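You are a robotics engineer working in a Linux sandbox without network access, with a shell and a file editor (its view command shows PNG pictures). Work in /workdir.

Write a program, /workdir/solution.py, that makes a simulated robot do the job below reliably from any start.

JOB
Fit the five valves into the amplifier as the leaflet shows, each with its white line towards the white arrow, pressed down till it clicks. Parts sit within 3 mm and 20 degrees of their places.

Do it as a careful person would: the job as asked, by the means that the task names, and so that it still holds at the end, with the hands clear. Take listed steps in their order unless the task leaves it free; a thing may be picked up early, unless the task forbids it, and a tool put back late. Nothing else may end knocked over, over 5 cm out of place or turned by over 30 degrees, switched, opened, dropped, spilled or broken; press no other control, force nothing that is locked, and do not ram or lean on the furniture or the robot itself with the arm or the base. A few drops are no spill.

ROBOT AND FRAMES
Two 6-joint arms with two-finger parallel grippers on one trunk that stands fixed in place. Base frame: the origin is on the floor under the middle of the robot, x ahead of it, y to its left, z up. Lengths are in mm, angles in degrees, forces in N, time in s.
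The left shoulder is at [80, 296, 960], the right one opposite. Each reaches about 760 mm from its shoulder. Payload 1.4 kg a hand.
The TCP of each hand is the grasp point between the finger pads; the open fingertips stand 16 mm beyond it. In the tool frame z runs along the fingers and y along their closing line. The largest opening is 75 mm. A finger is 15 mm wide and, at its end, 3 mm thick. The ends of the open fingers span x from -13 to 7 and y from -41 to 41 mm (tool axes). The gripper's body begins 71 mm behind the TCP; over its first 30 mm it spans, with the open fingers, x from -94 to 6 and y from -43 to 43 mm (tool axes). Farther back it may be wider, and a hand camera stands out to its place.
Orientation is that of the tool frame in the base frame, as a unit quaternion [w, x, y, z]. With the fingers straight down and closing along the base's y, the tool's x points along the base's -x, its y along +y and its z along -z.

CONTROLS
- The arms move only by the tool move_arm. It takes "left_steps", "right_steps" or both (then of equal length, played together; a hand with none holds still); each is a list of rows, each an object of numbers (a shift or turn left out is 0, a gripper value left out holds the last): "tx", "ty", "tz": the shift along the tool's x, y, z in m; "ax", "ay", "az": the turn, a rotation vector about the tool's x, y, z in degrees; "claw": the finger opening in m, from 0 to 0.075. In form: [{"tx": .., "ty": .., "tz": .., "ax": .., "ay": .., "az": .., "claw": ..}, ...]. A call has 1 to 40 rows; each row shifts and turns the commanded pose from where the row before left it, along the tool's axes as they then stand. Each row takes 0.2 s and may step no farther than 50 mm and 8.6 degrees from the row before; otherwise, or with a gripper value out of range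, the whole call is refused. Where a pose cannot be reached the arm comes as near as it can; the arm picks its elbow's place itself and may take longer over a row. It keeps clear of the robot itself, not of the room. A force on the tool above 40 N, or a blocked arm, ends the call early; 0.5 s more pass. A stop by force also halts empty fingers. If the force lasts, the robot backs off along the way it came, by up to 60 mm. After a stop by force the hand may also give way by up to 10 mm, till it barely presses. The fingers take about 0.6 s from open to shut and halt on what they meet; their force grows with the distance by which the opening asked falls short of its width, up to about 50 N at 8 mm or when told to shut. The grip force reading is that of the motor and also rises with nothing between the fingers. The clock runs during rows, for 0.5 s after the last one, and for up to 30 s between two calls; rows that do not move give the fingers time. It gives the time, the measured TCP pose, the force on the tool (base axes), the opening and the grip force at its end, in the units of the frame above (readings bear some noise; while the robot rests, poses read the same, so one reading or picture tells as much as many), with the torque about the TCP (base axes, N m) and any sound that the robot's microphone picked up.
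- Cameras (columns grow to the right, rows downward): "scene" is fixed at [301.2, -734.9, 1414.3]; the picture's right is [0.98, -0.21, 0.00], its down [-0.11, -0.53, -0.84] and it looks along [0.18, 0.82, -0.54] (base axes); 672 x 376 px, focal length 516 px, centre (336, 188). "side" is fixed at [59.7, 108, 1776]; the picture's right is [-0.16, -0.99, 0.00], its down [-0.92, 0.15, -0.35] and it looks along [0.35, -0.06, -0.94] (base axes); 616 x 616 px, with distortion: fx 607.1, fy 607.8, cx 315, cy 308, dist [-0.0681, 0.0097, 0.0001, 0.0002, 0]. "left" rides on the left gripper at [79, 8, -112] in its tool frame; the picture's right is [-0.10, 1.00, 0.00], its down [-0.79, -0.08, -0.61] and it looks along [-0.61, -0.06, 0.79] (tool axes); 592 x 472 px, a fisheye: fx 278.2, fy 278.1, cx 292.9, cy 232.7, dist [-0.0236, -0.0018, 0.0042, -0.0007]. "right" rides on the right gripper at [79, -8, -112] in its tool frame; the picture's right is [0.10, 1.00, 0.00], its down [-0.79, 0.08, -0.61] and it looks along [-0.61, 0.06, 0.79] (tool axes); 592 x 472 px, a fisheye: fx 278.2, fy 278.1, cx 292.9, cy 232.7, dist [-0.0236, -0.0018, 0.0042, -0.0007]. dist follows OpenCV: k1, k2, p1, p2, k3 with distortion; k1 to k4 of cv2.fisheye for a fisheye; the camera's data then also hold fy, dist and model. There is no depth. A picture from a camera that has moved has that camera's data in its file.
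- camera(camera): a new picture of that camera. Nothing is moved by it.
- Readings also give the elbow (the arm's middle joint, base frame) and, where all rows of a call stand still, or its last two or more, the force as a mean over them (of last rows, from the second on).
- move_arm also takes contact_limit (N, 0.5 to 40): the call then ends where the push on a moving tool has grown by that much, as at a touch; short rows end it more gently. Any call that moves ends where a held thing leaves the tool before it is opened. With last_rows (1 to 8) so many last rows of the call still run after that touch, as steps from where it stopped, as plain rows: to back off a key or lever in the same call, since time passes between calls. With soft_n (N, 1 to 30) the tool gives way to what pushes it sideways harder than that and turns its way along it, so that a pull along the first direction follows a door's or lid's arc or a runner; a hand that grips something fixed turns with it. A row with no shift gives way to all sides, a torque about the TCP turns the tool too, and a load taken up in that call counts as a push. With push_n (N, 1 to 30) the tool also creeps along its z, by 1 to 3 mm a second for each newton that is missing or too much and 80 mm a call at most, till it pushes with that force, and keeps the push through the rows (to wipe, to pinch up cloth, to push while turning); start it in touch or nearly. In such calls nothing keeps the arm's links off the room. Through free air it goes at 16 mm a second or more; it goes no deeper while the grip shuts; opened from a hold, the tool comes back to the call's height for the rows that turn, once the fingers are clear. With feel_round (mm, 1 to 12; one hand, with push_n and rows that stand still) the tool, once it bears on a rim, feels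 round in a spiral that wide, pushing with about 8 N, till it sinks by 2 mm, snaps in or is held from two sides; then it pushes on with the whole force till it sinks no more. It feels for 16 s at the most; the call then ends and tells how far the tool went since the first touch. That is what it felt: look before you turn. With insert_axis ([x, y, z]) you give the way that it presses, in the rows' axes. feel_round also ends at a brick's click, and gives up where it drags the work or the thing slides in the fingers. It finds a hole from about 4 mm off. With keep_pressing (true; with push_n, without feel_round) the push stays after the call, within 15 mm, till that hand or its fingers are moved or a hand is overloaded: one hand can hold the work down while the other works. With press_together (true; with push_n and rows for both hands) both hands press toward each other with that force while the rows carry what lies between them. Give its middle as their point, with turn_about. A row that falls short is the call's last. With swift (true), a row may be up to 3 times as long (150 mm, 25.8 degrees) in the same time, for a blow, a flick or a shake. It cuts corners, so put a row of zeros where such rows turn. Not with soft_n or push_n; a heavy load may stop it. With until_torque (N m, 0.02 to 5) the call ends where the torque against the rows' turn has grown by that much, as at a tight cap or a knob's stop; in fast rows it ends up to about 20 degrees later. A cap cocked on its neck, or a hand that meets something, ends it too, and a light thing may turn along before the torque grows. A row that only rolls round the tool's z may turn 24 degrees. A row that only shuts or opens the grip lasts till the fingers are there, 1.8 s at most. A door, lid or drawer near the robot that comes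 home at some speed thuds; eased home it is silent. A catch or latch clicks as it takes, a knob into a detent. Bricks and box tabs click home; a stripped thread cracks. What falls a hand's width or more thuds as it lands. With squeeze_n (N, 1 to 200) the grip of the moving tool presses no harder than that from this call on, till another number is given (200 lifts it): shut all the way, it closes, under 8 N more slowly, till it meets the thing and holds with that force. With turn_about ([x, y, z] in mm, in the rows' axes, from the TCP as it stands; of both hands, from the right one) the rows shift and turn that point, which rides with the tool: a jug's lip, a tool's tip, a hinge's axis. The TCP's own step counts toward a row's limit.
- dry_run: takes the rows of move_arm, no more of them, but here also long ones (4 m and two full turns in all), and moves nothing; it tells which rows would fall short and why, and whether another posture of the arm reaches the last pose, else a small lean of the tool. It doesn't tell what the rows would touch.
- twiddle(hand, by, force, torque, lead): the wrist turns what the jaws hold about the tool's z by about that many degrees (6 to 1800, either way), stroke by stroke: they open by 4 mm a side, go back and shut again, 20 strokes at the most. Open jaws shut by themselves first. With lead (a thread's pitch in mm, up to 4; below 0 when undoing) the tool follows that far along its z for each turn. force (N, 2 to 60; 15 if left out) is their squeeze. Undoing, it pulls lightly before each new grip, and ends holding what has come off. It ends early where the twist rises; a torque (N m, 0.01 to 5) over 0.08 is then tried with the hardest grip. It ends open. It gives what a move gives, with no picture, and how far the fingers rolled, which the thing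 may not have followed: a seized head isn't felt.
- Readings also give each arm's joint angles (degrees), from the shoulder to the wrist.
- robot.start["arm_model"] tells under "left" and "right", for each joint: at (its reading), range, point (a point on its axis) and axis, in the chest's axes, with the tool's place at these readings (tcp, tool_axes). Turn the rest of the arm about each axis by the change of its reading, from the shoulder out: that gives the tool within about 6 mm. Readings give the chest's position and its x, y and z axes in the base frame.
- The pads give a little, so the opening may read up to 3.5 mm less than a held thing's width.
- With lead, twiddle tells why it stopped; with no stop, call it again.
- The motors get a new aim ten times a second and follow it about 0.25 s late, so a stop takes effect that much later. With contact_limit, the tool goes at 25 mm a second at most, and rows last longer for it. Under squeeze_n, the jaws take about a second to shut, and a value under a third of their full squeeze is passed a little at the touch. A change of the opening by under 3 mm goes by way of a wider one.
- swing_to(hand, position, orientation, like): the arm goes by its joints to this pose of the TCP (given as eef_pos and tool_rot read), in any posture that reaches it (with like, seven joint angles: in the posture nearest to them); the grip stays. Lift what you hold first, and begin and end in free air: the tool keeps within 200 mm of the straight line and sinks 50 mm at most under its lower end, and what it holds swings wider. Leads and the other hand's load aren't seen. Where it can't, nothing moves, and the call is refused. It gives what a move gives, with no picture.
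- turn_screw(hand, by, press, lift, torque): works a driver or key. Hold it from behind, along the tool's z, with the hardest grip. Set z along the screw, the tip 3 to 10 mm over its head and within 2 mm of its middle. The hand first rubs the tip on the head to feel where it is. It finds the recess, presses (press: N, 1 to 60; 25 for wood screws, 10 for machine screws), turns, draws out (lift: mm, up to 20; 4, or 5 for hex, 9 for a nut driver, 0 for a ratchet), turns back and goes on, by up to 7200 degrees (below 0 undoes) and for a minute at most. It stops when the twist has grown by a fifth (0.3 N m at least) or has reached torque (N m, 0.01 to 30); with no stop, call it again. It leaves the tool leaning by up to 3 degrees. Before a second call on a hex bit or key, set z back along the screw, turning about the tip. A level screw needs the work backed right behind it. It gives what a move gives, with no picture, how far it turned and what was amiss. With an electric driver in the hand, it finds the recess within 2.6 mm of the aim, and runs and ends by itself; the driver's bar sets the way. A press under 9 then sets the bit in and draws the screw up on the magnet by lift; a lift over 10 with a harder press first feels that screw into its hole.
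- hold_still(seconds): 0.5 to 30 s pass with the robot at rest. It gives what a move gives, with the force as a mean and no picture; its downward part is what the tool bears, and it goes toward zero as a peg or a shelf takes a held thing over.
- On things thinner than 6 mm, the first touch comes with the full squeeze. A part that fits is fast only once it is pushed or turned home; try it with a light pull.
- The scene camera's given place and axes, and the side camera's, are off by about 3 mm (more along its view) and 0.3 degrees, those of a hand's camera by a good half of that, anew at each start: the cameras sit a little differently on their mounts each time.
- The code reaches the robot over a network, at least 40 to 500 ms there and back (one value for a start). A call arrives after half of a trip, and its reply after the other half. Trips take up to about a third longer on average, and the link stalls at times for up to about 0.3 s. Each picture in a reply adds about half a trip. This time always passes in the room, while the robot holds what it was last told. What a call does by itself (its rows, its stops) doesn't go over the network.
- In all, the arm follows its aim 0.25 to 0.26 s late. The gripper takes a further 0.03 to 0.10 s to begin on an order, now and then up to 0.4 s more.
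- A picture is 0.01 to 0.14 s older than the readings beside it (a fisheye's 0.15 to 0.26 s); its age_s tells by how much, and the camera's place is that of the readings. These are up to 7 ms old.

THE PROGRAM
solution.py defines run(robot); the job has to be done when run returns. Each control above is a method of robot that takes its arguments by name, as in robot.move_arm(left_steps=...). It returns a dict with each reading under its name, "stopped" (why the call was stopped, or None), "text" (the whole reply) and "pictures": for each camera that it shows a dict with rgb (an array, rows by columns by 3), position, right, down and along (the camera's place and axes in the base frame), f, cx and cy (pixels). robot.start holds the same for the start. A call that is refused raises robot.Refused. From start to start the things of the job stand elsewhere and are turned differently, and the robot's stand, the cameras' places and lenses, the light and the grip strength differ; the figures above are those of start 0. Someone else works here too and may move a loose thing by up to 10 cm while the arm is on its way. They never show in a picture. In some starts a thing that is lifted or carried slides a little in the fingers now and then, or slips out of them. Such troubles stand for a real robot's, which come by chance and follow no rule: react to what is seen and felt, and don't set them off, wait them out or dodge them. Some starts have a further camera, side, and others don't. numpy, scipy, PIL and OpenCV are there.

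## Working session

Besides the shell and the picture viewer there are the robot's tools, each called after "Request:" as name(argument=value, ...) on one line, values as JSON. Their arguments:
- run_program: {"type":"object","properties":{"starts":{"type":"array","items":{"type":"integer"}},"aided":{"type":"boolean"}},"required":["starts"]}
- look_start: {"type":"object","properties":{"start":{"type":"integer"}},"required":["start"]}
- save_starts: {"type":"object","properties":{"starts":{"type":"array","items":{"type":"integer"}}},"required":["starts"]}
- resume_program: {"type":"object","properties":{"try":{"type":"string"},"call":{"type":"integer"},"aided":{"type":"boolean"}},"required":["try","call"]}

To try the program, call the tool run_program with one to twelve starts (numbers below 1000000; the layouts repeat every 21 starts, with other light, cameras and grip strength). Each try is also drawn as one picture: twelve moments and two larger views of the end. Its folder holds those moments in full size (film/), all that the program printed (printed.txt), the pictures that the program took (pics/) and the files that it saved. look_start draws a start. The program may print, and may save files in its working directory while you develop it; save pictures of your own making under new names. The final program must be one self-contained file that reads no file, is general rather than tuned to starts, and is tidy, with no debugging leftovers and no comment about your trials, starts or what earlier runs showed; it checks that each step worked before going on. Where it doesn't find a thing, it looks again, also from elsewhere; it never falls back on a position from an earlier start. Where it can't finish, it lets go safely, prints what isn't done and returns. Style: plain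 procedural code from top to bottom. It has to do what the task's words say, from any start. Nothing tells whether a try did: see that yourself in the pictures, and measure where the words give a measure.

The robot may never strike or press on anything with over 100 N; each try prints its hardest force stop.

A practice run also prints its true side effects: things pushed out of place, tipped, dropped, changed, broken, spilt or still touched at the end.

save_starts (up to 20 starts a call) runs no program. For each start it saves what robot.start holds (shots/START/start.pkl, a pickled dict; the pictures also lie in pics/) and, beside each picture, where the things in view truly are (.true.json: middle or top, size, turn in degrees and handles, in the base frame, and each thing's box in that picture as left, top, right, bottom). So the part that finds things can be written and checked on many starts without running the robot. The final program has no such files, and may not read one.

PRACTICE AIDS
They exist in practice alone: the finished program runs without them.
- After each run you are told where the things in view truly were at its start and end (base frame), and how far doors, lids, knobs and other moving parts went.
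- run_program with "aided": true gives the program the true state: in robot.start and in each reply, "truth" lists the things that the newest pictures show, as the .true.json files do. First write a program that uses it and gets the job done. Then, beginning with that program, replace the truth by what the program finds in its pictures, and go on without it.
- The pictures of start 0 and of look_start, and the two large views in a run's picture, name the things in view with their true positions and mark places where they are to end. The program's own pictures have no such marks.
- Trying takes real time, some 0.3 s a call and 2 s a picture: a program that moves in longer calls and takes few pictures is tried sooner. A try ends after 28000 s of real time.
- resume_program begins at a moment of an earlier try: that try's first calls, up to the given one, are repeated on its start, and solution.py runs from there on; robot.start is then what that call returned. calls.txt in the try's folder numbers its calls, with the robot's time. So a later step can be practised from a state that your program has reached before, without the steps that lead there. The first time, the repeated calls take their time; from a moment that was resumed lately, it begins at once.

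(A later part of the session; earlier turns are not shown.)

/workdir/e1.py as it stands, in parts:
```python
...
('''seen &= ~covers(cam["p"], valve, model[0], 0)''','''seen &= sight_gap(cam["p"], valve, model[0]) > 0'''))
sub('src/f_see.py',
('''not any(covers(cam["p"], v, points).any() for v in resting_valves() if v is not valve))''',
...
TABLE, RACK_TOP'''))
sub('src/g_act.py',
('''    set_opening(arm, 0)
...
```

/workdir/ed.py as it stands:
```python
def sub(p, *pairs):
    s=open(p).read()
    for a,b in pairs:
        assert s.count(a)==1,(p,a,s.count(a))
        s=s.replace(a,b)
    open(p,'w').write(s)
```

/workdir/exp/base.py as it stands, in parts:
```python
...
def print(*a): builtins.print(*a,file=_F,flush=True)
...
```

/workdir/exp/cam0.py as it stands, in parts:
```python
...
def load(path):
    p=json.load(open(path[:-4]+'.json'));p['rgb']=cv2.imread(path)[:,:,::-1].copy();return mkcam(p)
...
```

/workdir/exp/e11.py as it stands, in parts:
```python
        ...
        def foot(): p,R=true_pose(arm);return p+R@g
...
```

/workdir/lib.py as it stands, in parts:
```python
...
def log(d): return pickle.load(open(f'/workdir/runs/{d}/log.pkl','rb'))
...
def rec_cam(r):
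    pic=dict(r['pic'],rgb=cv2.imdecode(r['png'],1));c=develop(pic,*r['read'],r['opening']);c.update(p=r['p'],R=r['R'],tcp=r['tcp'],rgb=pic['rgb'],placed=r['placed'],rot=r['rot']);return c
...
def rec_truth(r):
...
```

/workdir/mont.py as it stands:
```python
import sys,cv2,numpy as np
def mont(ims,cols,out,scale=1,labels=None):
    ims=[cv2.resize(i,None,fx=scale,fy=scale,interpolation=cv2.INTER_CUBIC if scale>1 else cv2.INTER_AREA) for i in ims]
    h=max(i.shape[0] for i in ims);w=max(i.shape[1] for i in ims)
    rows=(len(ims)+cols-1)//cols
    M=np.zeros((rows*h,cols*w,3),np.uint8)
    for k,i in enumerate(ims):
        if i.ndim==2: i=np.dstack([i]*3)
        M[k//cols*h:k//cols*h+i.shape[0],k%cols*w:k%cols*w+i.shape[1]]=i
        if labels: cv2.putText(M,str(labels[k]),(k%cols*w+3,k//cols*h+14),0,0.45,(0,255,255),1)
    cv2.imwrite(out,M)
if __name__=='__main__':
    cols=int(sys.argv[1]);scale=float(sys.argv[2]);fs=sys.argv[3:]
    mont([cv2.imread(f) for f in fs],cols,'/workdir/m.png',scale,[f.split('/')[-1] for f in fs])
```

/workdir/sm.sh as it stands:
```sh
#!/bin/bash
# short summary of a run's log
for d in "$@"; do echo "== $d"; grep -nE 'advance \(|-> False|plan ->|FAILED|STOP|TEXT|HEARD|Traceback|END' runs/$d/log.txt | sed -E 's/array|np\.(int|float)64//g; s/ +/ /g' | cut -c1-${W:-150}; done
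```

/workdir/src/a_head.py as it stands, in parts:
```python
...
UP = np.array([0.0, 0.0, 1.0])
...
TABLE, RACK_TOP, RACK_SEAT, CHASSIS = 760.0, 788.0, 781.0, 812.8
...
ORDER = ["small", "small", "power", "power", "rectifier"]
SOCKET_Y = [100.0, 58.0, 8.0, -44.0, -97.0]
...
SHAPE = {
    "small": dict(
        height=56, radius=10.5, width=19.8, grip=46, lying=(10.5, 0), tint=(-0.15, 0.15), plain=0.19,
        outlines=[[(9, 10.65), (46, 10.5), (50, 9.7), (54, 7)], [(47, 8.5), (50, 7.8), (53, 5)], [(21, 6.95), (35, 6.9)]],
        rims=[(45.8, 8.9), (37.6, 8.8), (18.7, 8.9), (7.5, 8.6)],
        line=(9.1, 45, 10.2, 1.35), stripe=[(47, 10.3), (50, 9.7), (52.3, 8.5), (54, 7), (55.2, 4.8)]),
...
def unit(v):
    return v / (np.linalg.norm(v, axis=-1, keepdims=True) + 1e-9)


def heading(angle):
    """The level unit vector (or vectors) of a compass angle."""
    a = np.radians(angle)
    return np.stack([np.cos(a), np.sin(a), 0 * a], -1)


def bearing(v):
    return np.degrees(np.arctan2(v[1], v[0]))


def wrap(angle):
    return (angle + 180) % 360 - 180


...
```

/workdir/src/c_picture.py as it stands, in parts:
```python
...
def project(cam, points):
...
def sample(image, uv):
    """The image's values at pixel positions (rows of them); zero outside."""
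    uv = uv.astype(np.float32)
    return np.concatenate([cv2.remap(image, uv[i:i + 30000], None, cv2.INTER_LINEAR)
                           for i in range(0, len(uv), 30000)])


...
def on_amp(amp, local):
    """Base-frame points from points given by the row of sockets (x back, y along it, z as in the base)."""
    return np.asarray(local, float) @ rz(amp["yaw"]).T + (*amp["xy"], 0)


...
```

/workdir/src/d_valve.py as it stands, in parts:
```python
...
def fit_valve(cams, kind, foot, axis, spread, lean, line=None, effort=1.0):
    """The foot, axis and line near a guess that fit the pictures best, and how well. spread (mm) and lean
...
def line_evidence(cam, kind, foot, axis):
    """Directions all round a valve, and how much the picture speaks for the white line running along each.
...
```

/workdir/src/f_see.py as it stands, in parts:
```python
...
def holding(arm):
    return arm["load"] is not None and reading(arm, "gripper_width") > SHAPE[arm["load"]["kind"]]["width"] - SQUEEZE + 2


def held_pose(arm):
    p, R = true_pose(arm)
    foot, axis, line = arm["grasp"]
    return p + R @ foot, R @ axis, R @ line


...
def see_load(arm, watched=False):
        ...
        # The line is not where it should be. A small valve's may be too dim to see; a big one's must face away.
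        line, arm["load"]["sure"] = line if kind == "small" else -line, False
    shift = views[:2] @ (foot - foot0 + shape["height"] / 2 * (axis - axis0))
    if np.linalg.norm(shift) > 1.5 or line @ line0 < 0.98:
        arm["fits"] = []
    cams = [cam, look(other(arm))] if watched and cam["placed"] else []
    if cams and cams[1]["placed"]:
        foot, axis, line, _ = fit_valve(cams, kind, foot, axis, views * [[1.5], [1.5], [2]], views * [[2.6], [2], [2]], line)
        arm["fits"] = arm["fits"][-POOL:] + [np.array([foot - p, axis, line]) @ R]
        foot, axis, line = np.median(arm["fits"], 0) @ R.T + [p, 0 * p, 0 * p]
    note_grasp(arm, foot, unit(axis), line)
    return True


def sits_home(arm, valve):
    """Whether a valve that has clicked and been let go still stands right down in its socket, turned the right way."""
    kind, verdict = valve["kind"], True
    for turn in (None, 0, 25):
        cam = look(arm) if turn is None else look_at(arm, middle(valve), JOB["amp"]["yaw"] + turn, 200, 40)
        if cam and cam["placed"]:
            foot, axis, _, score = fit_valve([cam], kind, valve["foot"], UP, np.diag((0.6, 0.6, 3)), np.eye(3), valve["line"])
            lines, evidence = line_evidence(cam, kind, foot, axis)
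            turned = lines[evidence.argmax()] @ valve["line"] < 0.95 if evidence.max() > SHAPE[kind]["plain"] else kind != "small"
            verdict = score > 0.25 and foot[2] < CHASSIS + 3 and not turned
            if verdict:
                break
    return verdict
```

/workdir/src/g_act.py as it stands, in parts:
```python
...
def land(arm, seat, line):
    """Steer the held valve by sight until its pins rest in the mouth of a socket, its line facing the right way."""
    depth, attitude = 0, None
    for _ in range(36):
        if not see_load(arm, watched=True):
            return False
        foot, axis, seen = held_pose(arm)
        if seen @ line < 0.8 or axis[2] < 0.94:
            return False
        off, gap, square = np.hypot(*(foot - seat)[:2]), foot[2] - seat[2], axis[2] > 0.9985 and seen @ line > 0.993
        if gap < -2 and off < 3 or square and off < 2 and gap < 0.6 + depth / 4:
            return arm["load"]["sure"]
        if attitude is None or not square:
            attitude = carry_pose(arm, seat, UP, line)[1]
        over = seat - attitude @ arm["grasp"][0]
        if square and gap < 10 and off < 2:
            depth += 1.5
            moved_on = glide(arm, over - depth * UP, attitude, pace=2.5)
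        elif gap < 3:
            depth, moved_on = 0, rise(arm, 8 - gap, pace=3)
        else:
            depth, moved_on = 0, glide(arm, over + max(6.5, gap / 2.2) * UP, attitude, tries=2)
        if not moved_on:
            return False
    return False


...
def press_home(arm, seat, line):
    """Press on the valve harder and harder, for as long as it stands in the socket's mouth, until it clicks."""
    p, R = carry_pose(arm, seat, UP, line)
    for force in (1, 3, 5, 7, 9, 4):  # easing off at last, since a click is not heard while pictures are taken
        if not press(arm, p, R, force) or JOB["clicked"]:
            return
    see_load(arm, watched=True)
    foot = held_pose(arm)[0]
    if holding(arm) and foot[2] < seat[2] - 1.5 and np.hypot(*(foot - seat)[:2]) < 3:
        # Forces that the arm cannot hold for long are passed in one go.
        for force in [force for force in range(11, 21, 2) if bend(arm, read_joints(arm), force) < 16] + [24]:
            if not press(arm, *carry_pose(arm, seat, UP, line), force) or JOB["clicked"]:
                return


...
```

```bash
cd /workdir && awk '/pic 36 /{p=1} /pic 76 /{p=0} p' runs/026_start209/log.txt | grep -v 'press [0-9]' | sed -E 's/array|np\.(int|float)64//g; s/ +/ /g' | cut -c1-150 | grep -vE 'pic [0-9]+ l' | head -70
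```

```text
 339.7 pic 36 r [ 382.9 -216.2 809.3] reg15 q0.59 s0.46 [-1.1 0.5 0.8] [-0.2 0.3 -0.3]
 339.7 see sm [ 382.6 -216.9 762.5] [ 1.1 -0.1] [0.49] True err [-1.6 -1.2 2.5] tilt 0 z 760 dyaw -173
 348.0 pic 37 r [ 383.6 -216.7 842.4] reg15 q0.59 s0.88 [ 0.9 -0.4 -0.8] [ 0.1 -0. 0.1]
 348.0 load [-139.6 -173.9 -24.4] ax [ 1.8 -0.6] ln 84 [0.4, 0.46] g [24. 1.7 40.2] w 19.6 err [-1. -1.2 2.6] tilt 0 z 793 dyaw -162
 348.0 plan_staging right ..
 348.0 plan_staging -> [9.1, '[415.6 -55.1 760. ]', '[-1. 0.1 0. ]']
 348.0 plan_insert right 0
 348.0 plan_insert -> [1.3, '[-1. -0. 0.]']
 348.0 insert right 0 [-1. -0. 0.]
 362.3 land right [520.2 -43.1 820. ] [-1. -0. 0.]
 362.3 pic 39 r [517.7 -46.2 889.5] reg35 q0.68 s1.00 [-0.8 -0.2 -3.1] [ 0.1 -0.1 0.2]
 362.3 load [-1.6 -2.3 22.3] ax [-0.2 -0.4] ln 1 [0.25, 0.24] g [22.3 1.1 41.6] w 19.6 err [ 1.5 -0.4 -0.7] tilt 1 z 843 dyaw -161
 368.9 pic 41 r [521.3 -44.7 877.3] reg15 q0.67 s1.00 [ 0.5 -0.6 -0.6] [ 0.1 0.3 -0.1]
 368.9 load [ 0.2 -0.9 9.2] ax [ 2.6 -0.3] ln -1 [0.29, 0.29] g [24. 1. 41.7] w 19.6 err [ 1.7 -0. -1.8] tilt 1 z 830 dyaw -163
 373.2 pic 43 r [521.4 -44.1 868. ] reg15 q0.66 s0.96 [-0.2 -0.2 1.1] [ 0.1 -0.2 -0.2]
 373.2 load [ 1.1 0. -0.1] ax [ 1.7 -0.9] ln -1 [0.28, 0.29] g [23.6 1.3 41.9] w 19.6 err [ 2.2 -0.4 -1.1] tilt 1 z 821 dyaw -163
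 373.2 press_home right [520.2 -43.1 820. ] [-1. -0. 0.]
 382.5 pic 45 r [519.7 -42.6 859.7] reg15 q0.66 s0.91 [1.3 0.8 2.3] [ 0.2 -0.5 0.1]
 382.5 load [ 1.4 0.3 -8. ] ax [-1.2 0.6] ln -4 [0.27, 0.27] g [22.9 0.8 41.9] w 19.6 err [ 1.2 -0.4 -1. ] tilt 2 z 813 dyaw -166
 392.9 pic 47 r [519.7 -43.1 859.6] reg15 q0.65 s0.95 [-1.9 0.4 -2.5] [-0.3 0.5 0. ]
 392.9 load [ 1.7 0.3 -8. ] ax [-1.4 0.5] ln 2 [0.4, 0.41] g [22.6 1.3 42. ] w 19.6 err [ 1.3 -0.4 -1. ] tilt 2 z 813 dyaw -163
 392.9 land right [520.2 -43.1 820. ] [-1. -0. 0.]
 392.9 pic 49 r [519.6 -43. 859.6] reg15 q0.66 s0.92 [-0. 0. 0.] [-0. -0. 0.]
 392.9 load [ 1.8 0.5 -8. ] ax [-1.6 0.2] ln 2 [0.43, 0.41] g [22.4 1.5 42. ] w 19.6 err [ 1.3 -0.4 -1. ] tilt 2 z 813 dyaw -163
 392.9 press_home right [520.2 -43.1 820. ] [-1. -0. 0.]
 403.8 pic 51 r [520.3 -42.9 859.6] reg15 q0.66 s0.92 [0.9 0.3 2.2] [ 0. -0.5 0. ]
 403.8 load [ 1.8 0.4 -8.1] ax [-0.8 0.1] ln 1 [0.45, 0.45] g [22.5 1.4 42. ] w 19.6 err [ 1.7 -0.6 -1.1] tilt 1 z 813 dyaw -163
 413.7 pic 53 r [520.7 -43. 859.5] reg15 q0.65 s0.95 [-0.9 -0.4 -2.5] [ 0.1 0.3 -0.1]
 413.7 load [ 1.9 0.4 -8.2] ax [-0.5 0.2] ln 0 [0.44, 0.44] g [22.6 1.4 42. ] w 19.6 err [ 2. -0.5 -1.2] tilt 1 z 813 dyaw -163
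 413.7 land right [520.2 -43.1 820. ] [-1. -0. 0.]
 413.7 pic 55 r [520.7 -43. 859.5] reg15 q0.66 s0.92 [-0. 0. 0.] [-0. -0. 0.]
 413.7 load [ 1.8 0.4 -8.1] ax [-0.4 0.5] ln 0 [0.43, 0.43] g [22.7 1.3 41.9] w 19.6 err [ 1.9 -0.4 -1.1] tilt 1 z 813 dyaw -163
 413.7 press_home right [520.2 -43.1 820. ] [-1. -0. 0.]
 424.6 pic 57 r [520.9 -42.7 859.7] reg15 q0.66 s0.92 [1. 1. 2.3] [-0. -0.3 0.2]
 424.6 load [ 1.7 0.1 -8.1] ax [-0.4 0.9] ln 1 [0.44, 0.44] g [22.9 0.8 42. ] w 19.6 err [ 1.8 -0.4 -1.1] tilt 1 z 813 dyaw -162
 436.1 pic 59 r [520.2 -43.4 859.8] reg15 q0.65 s0.95 [-2. -0.1 -2. ] [-0. 0.4 -0.1]
 436.1 load [ 1.6 0.4 -7.9] ax [-1. 0.1] ln 0 [0.43, 0.43] g [22.8 1.4 41.9] w 19.6 err [ 1.4 0.4 -0.9] tilt 1 z 813 dyaw -163
 436.1 land right [520.2 -43.1 820. ] [-1. -0. 0.]
 436.1 pic 61 r [520.3 -43.4 859.8] reg15 q0.66 s0.92 [ 0. -0. -0.] [-0. -0. -0.]
 436.1 load [ 1.5 0.3 -7.9] ax [-0.9 0.2] ln 3 [0.43, 0.43] g [22.9 1.3 41.9] w 19.6 err [ 1.3 0.4 -0.9] tilt 1 z 813 dyaw -160
 436.1 press_home right [520.2 -43.1 820. ] [-1. -0. 0.]
 447.2 pic 63 r [520.7 -43.3 859.4] reg15 q0.66 s0.92 [1.2 0.4 1.8] [ 0.1 -0.5 0.1]
 447.2 load [ 1.5 0.3 -8. ] ax [-0.3 -0.5] ln 12 [0.45, 0.45] g [22.8 1.1 41.6] w 19.6 err [ 1.6 0.1 -1. ] tilt 1 z 813 dyaw -149
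 458.8 pic 65 r [520.3 -43.6 859.7] reg15 q0.64 s0.95 [-0.4 -2.3 -1.9] [-0.1 0.4 -0.2]
 458.8 load [ 1.3 0. -7.8] ax [-0.3 -0.3] ln 2 [0.42, 0.42] g [22.7 1.3 41.7] w 19.6 err [ 1.4 -0.1 -0.8] tilt 1 z 813 dyaw -148
 458.8 land right [520.2 -43.1 820. ] [-1. -0. 0.]
 458.8 pic 67 r [520.4 -43.6 859.6] reg15 q0.65 s0.92 [ 0.1 -0. -0.1] [-0. 0. -0.]
 458.8 load [ 1.3 -0.1 -7.9] ax [-0.4 -0.1] ln 2 [0.43, 0.43] g [22.7 1.2 41.7] w 19.6 err [ 1.5 -0.2 -0.9] tilt 1 z 813 dyaw -148
 458.8 press_home right [520.2 -43.1 820. ] [-1. -0. 0.]
 469.8 pic 69 r [520. -43.8 859.4] reg15 q0.65 s0.92 [ 1.2 -0.4 2.3] [-0. -0.5 -0. ]
 469.8 load [ 1.5 -0.1 -7.9] ax [-0.7 -0.2] ln 1 [0.44, 0.44] g [22.3 1.4 41.7] w 19.6 err [ 1.4 -0.2 -0.9] tilt 1 z 813 dyaw -147
 481.2 pic 71 r [520.7 -43.4 859.7] reg15 q0.64 s0.96 [-2. 2.2 -2.4] [0.1 0.5 0.2]
 481.2 load [ 1.8 -0. -8.4] ax [ 0.4 -0.6] ln 0 [0.28, 0.28] g [22.8 1.2 42.3] w 19.6 err [ 2.3 -0.3 -1.4] tilt 1 z 813 dyaw -148
 481.2 insert -> False
 481.2 advance -> False
 481.2 free_hand left
 485.1 free_hand right
 493.8 pic 73 r [520. -44.1 885.6] reg15 q0.67 s1.00 [ 0.9 -1.2 -0.9] [-0.1 0.2 -0.1]
 493.8 load [ 0.5 -0.7 17.7] ax [ 0.9 -1. ] ln 12 [0.26, 0.3] g [22.7 1.7 42.1] w 19.6 err [ 2.3 -0.2 -1.3] tilt 2 z 839 dyaw -136
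 493.8 plan_staging right ..
 493.8 plan_staging -> [10.0, '[ 382.1 -135.9 760. ]', '[-1. -0.2 -0. ]']
 493.8 put_down right [ 382.1 -135.9 760. ] [0. 0. 1.] [-1. -0.2 -0. ]
 504.6 pic 74 r [ 380.8 -134.7 836. ] 
 504.6 load [-138.8 -92.1 -32.1] ax [1.1 1.4] ln 16 [0.43, 0.43] g [23.3 1.4 42.1] w 19.6 err [-0.8 1.4 -4.1] tilt 2 z 792 dyaw -131
 509.1 pic 75 r [ 381.1 -135.6 826.4] 
 509.1 load [-137.8 -92.4 -41.6] ax [0.3 0.8] ln -19 [0.4, 0.42] g [23.5 0.6 41.9] w 19.6 err [ 0.8 0.9 -3.6] tilt 1 z 782 dyaw -162
 511.8 touch_down right 44
 528.4 let_go right 55.8
 540.1 amp_in_place
```

```bash
cd /workdir && python3 - <<'E'
from ed import sub
sub('src/f_see.py',('arm["fits"][-POOL:]','arm["fits"][-8:]'))
sub('src/g_act.py',('''    foot = held_pose(arm)[0]
    if holding(arm) and foot[2] < seat[2] - 1.5 and np.hypot(*(foot - seat)[:2]) < 3:
''','''    foot, axis, seen = held_pose(arm)
    if holding(arm) and foot[2] < seat[2] - 1.5 and np.hypot(*(foot - seat)[:2]) < 3 and min(axis[2], seen @ line) > 0.98:
'''))
E
cat > t74.py <<'E'
from lib import *
import os,re
# sits_home line test replay
from multiprocessing import Pool
def work(d):
    out=[]
    for a in log(d):
        if 'sits_home' in a['by'] and a['placed'] and a['filled']<5:
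            k=ORDER[a['filled']];foot=on_amp(a['amp'],(0,SOCKET_Y[a['filled']],CHASSIS));line=heading(a['amp']['yaw']+180)
            T=[v for v in rec_truth(a) if v['kind']==k]
            if not T: continue
            v=min(T,key=lambda v:np.linalg.norm(v['foot']-foot));cam=rec_cam(a)
            f,ax,_,s=fit_valve([cam],k,foot,UP,np.diag((.6,.6,3)),np.eye(3),line);lines,e=line_evidence(cam,k,f,ax)
            out.append((d[-12:],a['n'],k[:3],s,f[2]-CHASSIS,e.max(),wrap(bearing(lines[e.argmax()])-bearing(line)),wrap(bearing(v['line'])-bearing(line)),np.linalg.norm(v['foot']-foot),v['foot'][2]-CHASSIS,SHAPE[k]['plain']))
    return out
R=sum(Pool(2).map(work,[d for d in sorted(os.listdir('runs')) if d[:3] in('026','028')],1),[])
n=0
for r in R:
    turned=abs(r[6])>18 if r[5]>r[10] else r[2]!='sma';verdict=r[3]>.25 and r[4]<3 and not turned;true=abs(r[7])<18 and r[8]<3
    n+=verdict==true
    if verdict!=true or not true: print(*r[:3],'score %.2f z %.1f ev %.2f seen %.0f | true turn %.0f off %.1f z %.1f'%r[3:10],verdict,true)
print(n,len(R))
for k in ('sma','pow','rec'):
    A=np.array([r[3:8] for r in R if r[2]==k and abs(r[7])<18 and r[8]<3]);np.set_printoptions(precision=2);print(k,len(A),'min',A.min(0),'max',A.max(0))
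E
OMP_NUM_THREADS=1 python3 t74.py
```

```text
028_start210 330 pow score 0.24 z 2.4 ev 0.27 seen -95 | true turn -99 off 6.8 z 3.7 False False
028_start210 331 pow score 0.42 z 6.8 ev 0.04 seen 63 | true turn -100 off 6.1 z 3.7 False False
028_start210 332 pow score 0.41 z 6.0 ev 0.08 seen 53 | true turn -100 off 6.1 z 3.7 False False
028_start211 425 pow score 0.50 z -0.2 ev 0.42 seen -49 | true turn -47 off 1.8 z 0.7 False False
028_start211 604 rec score 0.51 z -1.8 ev 0.50 seen 7 | true turn 7 off 4.0 z 1.2 True False
028_start212 188 pow score 0.52 z -1.2 ev 0.31 seen -1 | true turn 0 off 1.8 z 0.7 False True
028_start212 228 pow score 0.14 z -1.7 ev 0.08 seen 5 | true turn 0 off 51.0 z 0.7 False False
028_start212 229 pow score 0.10 z -2.5 ev 0.03 seen 47 | true turn 0 off 51.0 z 0.7 False False
028_start212 230 pow score 0.18 z -3.5 ev 0.24 seen 69 | true turn 0 off 51.0 z 0.7 False False
028_start212 444 pow score 0.13 z 0.0 ev 0.04 seen -63 | true turn -91 off 12.8 z 3.7 False False
028_start212 445 pow score 0.10 z -1.0 ev 0.06 seen 43 | true turn 0 off 52.0 z 0.2 False False
028_start212 446 pow score 0.16 z -2.3 ev 0.17 seen 73 | true turn 0 off 52.0 z 0.2 False False
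028_start212 496 pow score 0.50 z -1.0 ev 0.24 seen -5 | true turn -3 off 1.8 z 0.7 False True
028_start212 622 rec score 0.54 z -0.9 ev 0.18 seen 1 | true turn 1 off 1.7 z 0.2 False True
028_start213 82 pow score 0.53 z -0.9 ev 0.26 seen 1 | true turn 1 off 1.3 z 0.2 False True
028_start213 260 pow score 0.54 z -2.3 ev 0.14 seen -3 | true turn 1 off 3.8 z 1.7 False False
028_start213 367 rec score 0.55 z -1.4 ev 0.22 seen -3 | true turn 0 off 2.6 z 1.2 False True
028_start215 235 pow score 0.52 z -1.0 ev 0.17 seen 1 | true turn 5 off 1.3 z 0.2 False True
028_start219 73 pow score 0.12 z -0.6 ev 0.08 seen -122 | true turn -121 off 11.7 z 4.7 False False
028_start219 74 pow score 0.45 z -1.2 ev 0.01 seen -130 | true turn -121 off 9.7 z 5.7 False False
028_start220 377 pow score 0.22 z -2.0 ev 0.15 seen -105 | true turn 2 off 52.0 z 0.2 False False
028_start220 378 pow score 0.10 z -3.4 ev 0.17 seen 73 | true turn 2 off 52.0 z 0.2 False False
028_start221 88 pow score 0.18 z -2.7 ev 0.09 seen -99 | true turn 93 off 453.3 z -52.8 False False
028_start221 89 pow score 0.20 z -0.5 ev 0.03 seen 42 | true turn 93 off 453.3 z -52.8 False False
028_start221 90 pow score 0.14 z -0.4 ev 0.14 seen 70 | true turn 93 off 453.3 z -52.8 False False
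028_start228 168 pow score 0.60 z -0.7 ev 0.25 seen -1 | true turn -2 off 1.3 z 0.2 False True
028_start228 307 pow score 0.62 z -0.6 ev 0.30 seen -1 | true turn -3 off 1.5 z 0.7 False True
028_start230 235 pow score 0.57 z -0.1 ev 0.14 seen -5 | true turn -2 off 1.7 z 0.2 False True
028_start230 444 pow score 0.52 z -1.3 ev 0.20 seen -5 | true turn -3 off 2.6 z 0.7 False True
028_start230 569 rec score 0.48 z -1.9 ev 0.24 seen 1 | true turn 3 off 2.8 z 1.2 False True
107 119
sma 48 min [ 0.36 -1.09  0.22 -8.67 -7.  ] max [0.51 1.81 0.96 4.35 4.  ]
pow 36 min [ 0.5  -1.59  0.14 -4.79 -3.  ] max [0.63 0.11 0.96 2.79 5.  ]
rec 16 min [ 0.48 -1.95  0.18 -6.2  -7.  ] max [0.62 0.99 0.91 1.5  3.  ]
```

```bash
cd /workdir && python3 - <<'E'
from ed import sub
sub('src/f_see.py',('''            turned = lines[evidence.argmax()] @ valve["line"] < 0.95 if evidence.max() > SHAPE[kind]["plain"] else kind != "small"
            verdict = score > 0.25 and foot[2] < CHASSIS + 3 and not turned
''','''            verdict = score > 0.25 and foot[2] < CHASSIS + 3 and lines[evidence.argmax()] @ valve["line"] > 0.95
'''))
E
./build.sh exp/dbg.py && python3 -c "import solution"
```

```text
1554 solution.py
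```

Request:
run_program(starts=[210,219], aided=true)

```text
start 210: the program ran to its end; ended at 1304 s after 639 calls; force stops 0; side effects: none; picture: runs/029_start210/film.png
truly, at the start (base frame, mm): small preamp valve middle [401.0, 137.0, 809.0], turned -61.0 degrees; small preamp valve middle [394.0, 247.0, 809.0], turned -116.0 degrees; brown based power valve middle [315.0, 124.0, 803.0], turned 92.0 degrees; brown based power valve middle [598.0, 198.0, 776.0], turned 101.0 degrees; tall rectifier valve middle [344.0, 37.0, 814.0], turned 103.0 degrees; valve rack middle [443.0, 198.0, 774.0], turned -86.0 degrees; valve amplifier middle [550.0, -150.0, 815.0], turned -90.0 degrees; memory stick middle [595.0, 335.0, 764.0], turned 70.0 degrees; computer mouse middle [147.0, 593.0, 783.0], turned 8.0 degrees
truly, at the end (base frame, mm): small preamp valve middle [527.0, -50.0, 841.0], turned -88.0 degrees; small preamp valve middle [527.0, -92.0, 841.0], turned -90.0 degrees; brown based power valve middle [526.0, -141.0, 857.0], turned -89.0 degrees; brown based power valve middle [526.0, -194.0, 857.0], turned -91.0 degrees; tall rectifier valve middle [527.0, -247.0, 867.0], turned -91.0 degrees; echo pedal footswitch middle [594.0, -485.0, 806.0], slid to -0.0 (shut 0.0, open 2.0); computer mouse middle [147.0, 593.0, 783.0], turned 8.0 degrees; drive pedal footswitch middle [594.0, -365.0, 806.0], slid to -0.0 (shut 0.0, open 2.0); valve rack middle [443.0, 198.0, 774.0], turned -86.0 degrees; memory stick middle [595.0, 335.0, 764.0], turned 70.0 degrees; echo pedal middle [630.0, -485.0, 778.0], turned -90.0 degrees; drive pedal middle [630.0, -365.0, 778.0], turned -90.0 degrees; echo time knob middle [666.0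, -468.0, 803.0], turned to 135.0 degrees (shut 0.0, open 270.0); echo mix knob middle [666.0, -502.0, 803.0], turned to 135.0 degrees (shut 0.0, open 270.0); drive tone knob middle [666.0, -382.0, 803.0], turned to 135.0 degrees (shut 0.0, open 270.0); drive gain knob middle [666.0, -348.0, 803.0], turned to 135.0 degrees (shut 0.0, open 270.0)
truly, parts that move: mouse button slides from 0 (shut) to 1 (open) mm: -0 at the start, -0 to -0 on the way, -0 at the end; scroll wheel turns from 0 (shut) to 360 (open) degrees: 0 at the start, 0 to 0 on the way, 0 at the end; drive pedal footswitch slides from 0 (shut) to 2 (open) mm: -0 at the start, -0 to -0 on the way, -0 at the end; drive gain knob turns from 0 (shut) to 270 (open) degrees: 135 at the start, 135 to 135 on the way, 135 at the end; drive tone knob turns from 0 (shut) to 270 (open) degrees: 135 at the start, 135 to 135 on the way, 135 at the end; echo pedal footswitch slides from 0 (shut) to 2 (open) mm: -0 at the start, -0 to -0 on the way, -0 at the end; echo time knob turns from 0 (shut) to 270 (open) degrees: 135 at the start, 135 to 135 on the way, 135 at the end; echo mix knob turns from 0 (shut) to 270 (open) degrees: 135 at the start, 135 to 135 on the way, 135 at the end
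All five valves have clicked home.

start 219: the program ran to its end; ended at 910 s after 418 calls; force stops 0; side effects: none; picture: runs/029_start219/film.png
truly, at the start (base frame, mm): small preamp valve middle [383.0, 177.0, 809.0], turned -65.0 degrees; small preamp valve middle [384.0, 287.0, 809.0], turned -120.0 degrees; brown based power valve middle [494.0, 83.0, 803.0], turned -116.0 degrees; brown based power valve middle [316.0, 266.0, 803.0], turned -172.0 degrees; tall rectifier valve middle [534.0, 299.0, 814.0], turned -70.0 degrees; drive pedal footswitch middle [594.0, -315.0, 806.0], slid to -0.0 (shut 0.0, open 2.0); echo pedal footswitch middle [594.0, -435.0, 806.0], slid to -0.0 (shut 0.0, open 2.0); drive pedal middle [630.0, -315.0, 778.0], turned -90.0 degrees; valve rack middle [428.0, 234.0, 774.0], turned -90.0 degrees; valve amplifier middle [550.0, -100.0, 815.0], turned -90.0 degrees; drive gain knob middle [666.0, -298.0, 803.0], turned to 135.0 degrees (shut 0.0, open 270.0); drive tone knob middle [666.0, -332.0, 803.0], turned to 135.0 degrees (shut 0.0, open 270.0); echo pedal middle [630.0, -435.0, 778.0], turned -90.0 degrees; echo time knob middle [666.0, -418.0, 803.0], turned to 135.0 degrees (shut 0.0, open 270.0); echo mix knob middle [666.0, -452.0, 803.0], turned to 135.0 degrees (shut 0.0, open 270.0); patch lead plug middle [699.0, -331.0, 778.0], turned -90.0 degrees
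truly, at the end (base frame, mm): small preamp valve middle [527.0, 0.0, 841.0], turned -89.0 degrees; small preamp valve middle [527.0, -42.0, 841.0], turned -95.0 degrees; brown based power valve middle [526.0, -92.0, 857.0], turned -90.0 degrees; brown based power valve middle [526.0, -144.0, 857.0], turned -89.0 degrees; tall rectifier valve middle [527.0, -197.0, 867.0], turned -91.0 degrees; valve rack middle [428.0, 234.0, 774.0], turned -90.0 degrees; memory stick middle [595.0, 385.0, 764.0], turned 70.0 degrees; drive pedal footswitch middle [594.0, -315.0, 806.0], slid to -0.0 (shut 0.0, open 2.0); computer mouse middle [147.0, 643.0, 783.0], turned 8.0 degrees; mouse button middle [135.0, 666.0, 794.0], slid to -0.0 (shut 0.0, open 1.0); scroll wheel middle [147.0, 679.0, 786.0], turned to 0.0 degrees (shut 0.0, open 360.0); echo pedal middle [630.0, -435.0, 778.0], turned -90.0 degrees; echo mix knob middle [666.0, -452.0, 803.0], turned to 135.0 degrees (shut 0.0, open 270.0); echo time knob middle [666.0, -418.0, 803.0], turned to 135.0 degrees (shut 0.0, open 270.0); drive pedal middle [630.0, -315.0, 778.0], turned -90.0 degrees; drive tone knob middle [666.0, -332.0, 803.0], turned to 135.0 degrees (shut 0.0, open 270.0)
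truly, parts that move: drive pedal footswitch slides from 0 (shut) to 2 (open) mm: -0 at the start, -0 to -0 on the way, -0 at the end; echo pedal footswitch slides from 0 (shut) to 2 (open) mm: -0 at the start, -0 to -0 on the way, -0 at the end; drive gain knob turns from 0 (shut) to 270 (open) degrees: 135 at the start, 135 to 135 on the way, 135 at the end; drive tone knob turns from 0 (shut) to 270 (open) degrees: 135 at the start, 135 to 135 on the way, 135 at the end; echo time knob turns from 0 (shut) to 270 (open) degrees: 135 at the start, 135 to 135 on the way, 135 at the end; echo mix knob turns from 0 (shut) to 270 (open) degrees: 135 at the start, 135 to 135 on the way, 135 at the end; mouse button slides from 0 (shut) to 1 (open) mm: -0 at the start, -0 to -0 on the way, -0 at the end; scroll wheel turns from 0 (shut) to 360 (open) degrees: 0 at the start, 0 to 0 on the way, 0 at the end
All five valves have clicked home.
```

```bash
cd /workdir; cp -r src src_v5; python3 ins.py 029_start210 029_start219 | cut -c1-200; W=120 ./sm.sh 029_start210 029_start219 | grep -v HEARD; grep -c 'sits_home' runs/029_*/log.txt; grep -A3 'sits_home [lr]' runs/029_start210/log.txt | cut -c1-80 | head -30
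```

```text
210 V1 r L53  49s looks 5 lands 1 click ('9', '10') stops 0  [ 0.1 -0.2 0.4] [-2.1 -0.2] 0 [0.5, 0.52, 0.34] err [-0.7 -0.3 0.3] tilt 1 z 820 dyaw -2
210 V2 r L135  51s looks 5 lands 1 click ('9', '10') stops 0  [-1.2 -0.5 -1.4] [0.1 0.2] -0 [0.5, 0.51, 0.4] err [ 1.2 -0.4 -0.4] tilt 1 z 819 dyaw 0
210 V3 r L251  65s looks 5 lands 1 click ('15', '16') stops 0  [-0.6 -0.7 -1.9] [0.1 0.3] -0 [0.57, 0.62, 0.54] err [ 1.7 -0.5 -1.2] tilt 2 z 822 dyaw 0
210 V4 r L369  73s looks 6 lands 1 click ('11', '12') stops 0  [-1. -0.6 -2.1] [-0.1 0. ] -0 [0.57, 0.6, 0.49] err [ 1.2 -0.5 -1.4] tilt 2 z 822 dyaw 1
210 V5 r L460 115s looks 10 lands 1 click ('13', '14') stops 0  [-1.7 0.2 -2.2] [-0.1 -0.1] -0 [0.6, 0.62, 0.48] err [-0.5 0.1 -1. ] tilt 1 z 822 dyaw 1
219 V1 l L40  58s looks 6 lands 1 click ('7', '8') stops 0  [-1.6 0.5 0.3] [ 0.1 -0.7] 1 [0.47, 0.47, 0.32] err [-1.3 0.1 0.3] tilt 1 z 820 dyaw 0
219 V2 l L94  63s looks 7 lands 1 click ('9', '12') stops 0  [ 0.1 -0.1 -0.3] [-0.4 1.7] 3 [0.56, 0.56, 0.3] err [ 1.2 0.7 -0.3] tilt 1 z 820 dyaw 6
219 V3 r L156  57s looks 3 lands 1 click ('11', '14') stops 0  [-0.3 -0.5 -0.3] [-0.3 0. ] 0 [0.6, 0.62, 0.51] err [ 1.7 0.5 -0.6] tilt 2 z 824 dyaw 0
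219 V4 r L236  61s looks 4 lands 1 click ('13', '14') stops 0  [ 0.1 -0.2 -1.6] [-0.6 0.2] -0 [0.55, 0.57, 0.43] err [ 0.9 -0. -0.9] tilt 2 z 823 dyaw -1
219 V5 r L318  98s looks 6 lands 1 click ('24', '25') stops 0  [-2.1 0.2 -2.4] [0.2 0.1] -0 [0.59, 0.6, 0.45] err [ 1.4 0.3 -1.2] tilt 1 z 822 dyaw 1
== 029_start210
16: 88.8 advance ('small', ([385.8, 144.1, 782.7])) 0
24: 134.7 plan -> [1.3, 'right', 'az30/t30', None]
31: 154.1 plan -> [1.4, 'right', 'az30/t30', None]
83: 243.9 advance ('small', ([389. , 251.3, 783.1])) 1
88: 258.5 plan -> [9.9, 'left', 'az-80/t40', None]
113: 324.9 advance ('small', ([ 388.8, -139.9, 760. ])) 1
119: 342.4 plan -> [0.9, 'right', 'az30/t30', None]
165: 422.9 advance ('power', ([310.3, 125.7, 764.8])) 2
172: 441.8 plan -> [9.5, 'left', 'az-120/t35', None]
193: 511.0 advance ('power', ([386.2, -54.9, 760. ])) 2
201: 534.2 plan -> [8.7, 'left', 'az-110/t40', None]
207: 554.0 plan -> [0.7, 'right', 'az100/t30', None]
230: 637.4 advance ('power', ([ 385.9, -215.6, 760. ])) 2
235: 643.3 plan -> [0.6, 'right', 'az50/t30', None]
288: 739.0 advance ('power', ([539. , 197.8, 776.4])) 3
293: 752.1 plan -> [16.2, 'left', 'az14/t34', ['[ 352.9 -136.2 760. ]', (-90)]]
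312: 819.8 advance ('power', ([352.5, -94.1, 776.5])) 3
318: 838.2 plan -> [1.4, 'right', 'az-91/t30', None]
343: 923.2 advance ('power', ([ 389.3, -133.1, 760. ])) 3
351: 937.2 plan -> [8.5, 'right', 'az-70/t30', None]
407:1047.7 advance ('rectifier', ([341.5, 43.2, 759.8])) 4
412:1060.4 plan -> [10.3, 'left', 'az-120/t40', None]
437:1135.1 advance ('rectifier', ([423.9, -54.3, 760. ])) 4
442:1152.0 plan -> [2.1, 'right', 'az-20/t30', None]
510:1304.0 END real 1228 [([-1.6, 1.1, -0.8, 4.2, -0.8, 1.6, 3.2, 1.5, 5.5]), ([ 0.7, 0.3, 0.1, -0.9, -0.6, -0.2, -3.2, 
== 029_start219
16: 94.0 advance ('small', ([370.8, 175.4, 780.5])) 0
22: 133.5 plan -> [1.7, 'left', 'az20/t30', None]
72: 228.9 advance ('small', ([371.4, 290.3, 781.1])) 1
78: 244.4 plan -> [7.7, 'left', 'az-70/t35', None]
130: 341.6 advance ('power', ([482. , 79.8, 761.2])) 2
135: 354.6 plan -> [3.3, 'right', 'az10/t35', None]
140: 374.4 plan -> [4.3, 'right', 'az10/t35', None]
185: 465.8 advance ('power', ([306.7, 266.8, 762.9])) 3
192: 486.3 plan -> [9.8, 'left', 'az-90/t35', None]
215: 563.6 advance ('power', ([424.2, -88.7, 760. ])) 3
220: 581.1 plan -> [1.1, 'right', 'az10/t30', None]
269: 673.2 advance ('rectifier', ([523. , 299.6, 754.9])) 4
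274: 686.5 plan -> [9.7, 'left', 'az20/t40', None]
297: 759.0 advance ('rectifier', ([422. , -88.7, 760. ])) 4
302: 776.1 plan -> [1.7, 'right', 'az0/t30', None]
357: 909.6 END real 897 [([-0.9, 0.3, -0.3, 1.9, -1.6, 1.8, 1.1, 2.8, 2.9]), ([-0.1, 1.1, -1.3, 1.5, -2. , 1. , -1.1, -2
runs/029_start210/log.txt:10
runs/029_start219/log.txt:10
 243.9     sits_home right ('small', array([522.5, -43.7, 812.8]))
 243.9      pic 33 r [525.5 -41.8 903.1] reg15 q0.72 s0.91 [ 0.9  1.  -2.2] [-0.
 243.9     sits_home -> True
 243.9  fill_socket 1
--
 422.9     sits_home right ('small', array([525.4, -84.9, 812.8]))
 422.9      pic 60 r [524.7 -83.9 903.2] reg15 q0.76 s0.89 [ 1.  -0.7 -1.8] [-0.
 422.9     sits_home -> True
 422.9  fill_socket 2
--
 739.0     sits_home right ('power', array([ 527.8, -135.2,  812.8]))
 739.0      pic 100 r [ 526.1 -134.1  933.7] reg15 q0.75 s0.77 [ 1.2 -0.2 -1.8] 
 739.0     sits_home -> True
 739.0  fill_socket 3
--
1047.7     sits_home right ('power', array([ 529. , -186.7,  812.8]))
1047.7      pic 142 r [ 526.8 -187.1  938. ] reg15 q0.76 s0.81 [-0.2  1.2 -2.4] 
1047.7     sits_home -> True
1047.7  fill_socket 4
--
1289.4     sits_home right ('rectifier', array([ 529.9, -239.5,  812.8]))
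1289.4      pic 182 r [ 530.  -239.1  954.9] reg15 q0.79 s0.71 [ 0.5  0.5 -2. ] 
1289.4     sits_home -> True
1304.0  END real 1228 [array([-1.6,  1.1, -0.8,  4.2, -0.8,  1.6,  3.2,  1.5,  5
```

```bash
cd /workdir && ls shots/3 shots/3/pics; python3 - <<'E'
import json
d=json.load(open('/workdir/shots/3/pics/000_scene.true.json'));print(type(d), (d if isinstance(d,dict) else d[0]) if len(str(d))<1500 else str(d)[:1500])
E
cat > t75.py <<'E'
from lib import *
import os
# the leaflet as seen from the right hand's first close look, one per layout
seen={}
for d in sorted(os.listdir('runs')):
    if d[:3] in ('025','026','028','029','021','022','023','024','020'):
        lay=int(d.split('start')[1])%21
        if lay in seen: continue
        try: L=log(d)
        except Exception: continue
        best=None
        for r in L[:60]:
            if r['placed'] and r['amp'] and not r['load']:
                c=on_amp(r['amp'],(190,0,860));dist=np.linalg.norm(c-r['p']);ang=unit(c-r['p'])@r['R'][:,2]
                if ang>.8 and (best is None or dist<best[0]): best=(dist,r)
        if best: seen[lay]=best[1]
print(sorted(seen))
ims=[];lab=[]
for lay in sorted(seen):
    r=seen[lay];c=rec_cam(r);y,z=np.meshgrid(np.arange(190,-190,-1.),np.arange(1000,770,-1.))
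    P=on_amp(r['amp'],np.dstack([170+(z-760)*.45,y,z]));im=sample(c['rgb'],project(c,P))[...,::-1];ims.append((255*(im/255.)**.7).astype(np.uint8));lab.append(str(lay))
mont(ims,5,'m.png',labels=lab)
E
python3 t75.py
```

```text
shots/3:
pics
start.pkl

shots/3/pics:
000_left.json
000_left.png
000_left.true.json
000_right.json
000_right.png
000_right.true.json
000_scene.json
000_scene.png
000_scene.true.json
000_side.json
000_side.png
000_side.true.json
<class 'dict'> {'time_s': 0.0, 'things': [{'name': 'small preamp valve', 'centre': [543.0, 177.0, 809.0], 'size': [21.0, 21.0, 56.0], 'yaw': -58.0, 'tilt': 0, 'foot_top_z': [781.0, 837.0], 'box': [273, 216, 284, 238]}, {'name': 'small preamp valve', 'centre': [529.0, 287.0, 809.0], 'size': [21.0, 21.0, 56.0], 'yaw': -113.0, 'tilt': 0, 'foot_top_z': [781.0, 837.0], 'box': [250, 187, 261, 208]}, {'name': 'brown based power valve', 'centre': [661.0, 334.0, 803.0], 'size': [32.0, 32.0, 87.0], 'yaw': -7.0, 'tilt': 0, 'foot_top_z': [760.0, 847.0], 'box': [296, 156, 310, 188]}, {'name': 'brown based power valve', 'centre': [422.0, 190.0, 803.0], 'size': [32.0, 32.0, 87.0], 'yaw': -114.0, 'tilt': 0, 'foot_top_z': [760.0, 847.0], 'box': [211, 225, 230, 261]}, {'name': 'tall rectifier valve', 'centre': [469.0, 311.0, 814.0], 'size': [43.0, 43.0, 108.0], 'yaw': -15.0, 'tilt': 0, 'foot_top_z': [760.0, 868.0], 'box': [215, 176, 235, 218]}, {'name': 'valve rack', 'centre': [581.0, 241.0, 774.0], 'size': [190.0, 150.0, 28.0], 'yaw': -83.0, 'tilt': 0, 'foot_top_z': [760.0, 788.0], 'box': [236, 177, 337, 260]}, {'name': 'computer mouse', 'centre': [247.0, 643.0, 783.0], 'size': [86.0, 124.0, 46.0], 'yaw': 8.0, 'tilt': 0, 'foot_top_z': [760.0, 806.0]}, {'name': 'forward arrow key', 'centre': [115.0, 614.0, 769.0], 'handles': [[115.0, 614.0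, 770.0]], 'moves': 'slides', 'axis': [-0.01, 0.08, -1.0], 'now': -0.0, 'shut_open': [0.0, 2.0]}, {'name': 'mouse button', 'centre': [235.0, 666.0, 794.0], 'handles': [[232
[0, 1, 2, 3, 4, 5, 6, 7, 8, 9, 10, 11, 12, 13, 14, 15, 16, 17, 18, 19, 20]
```

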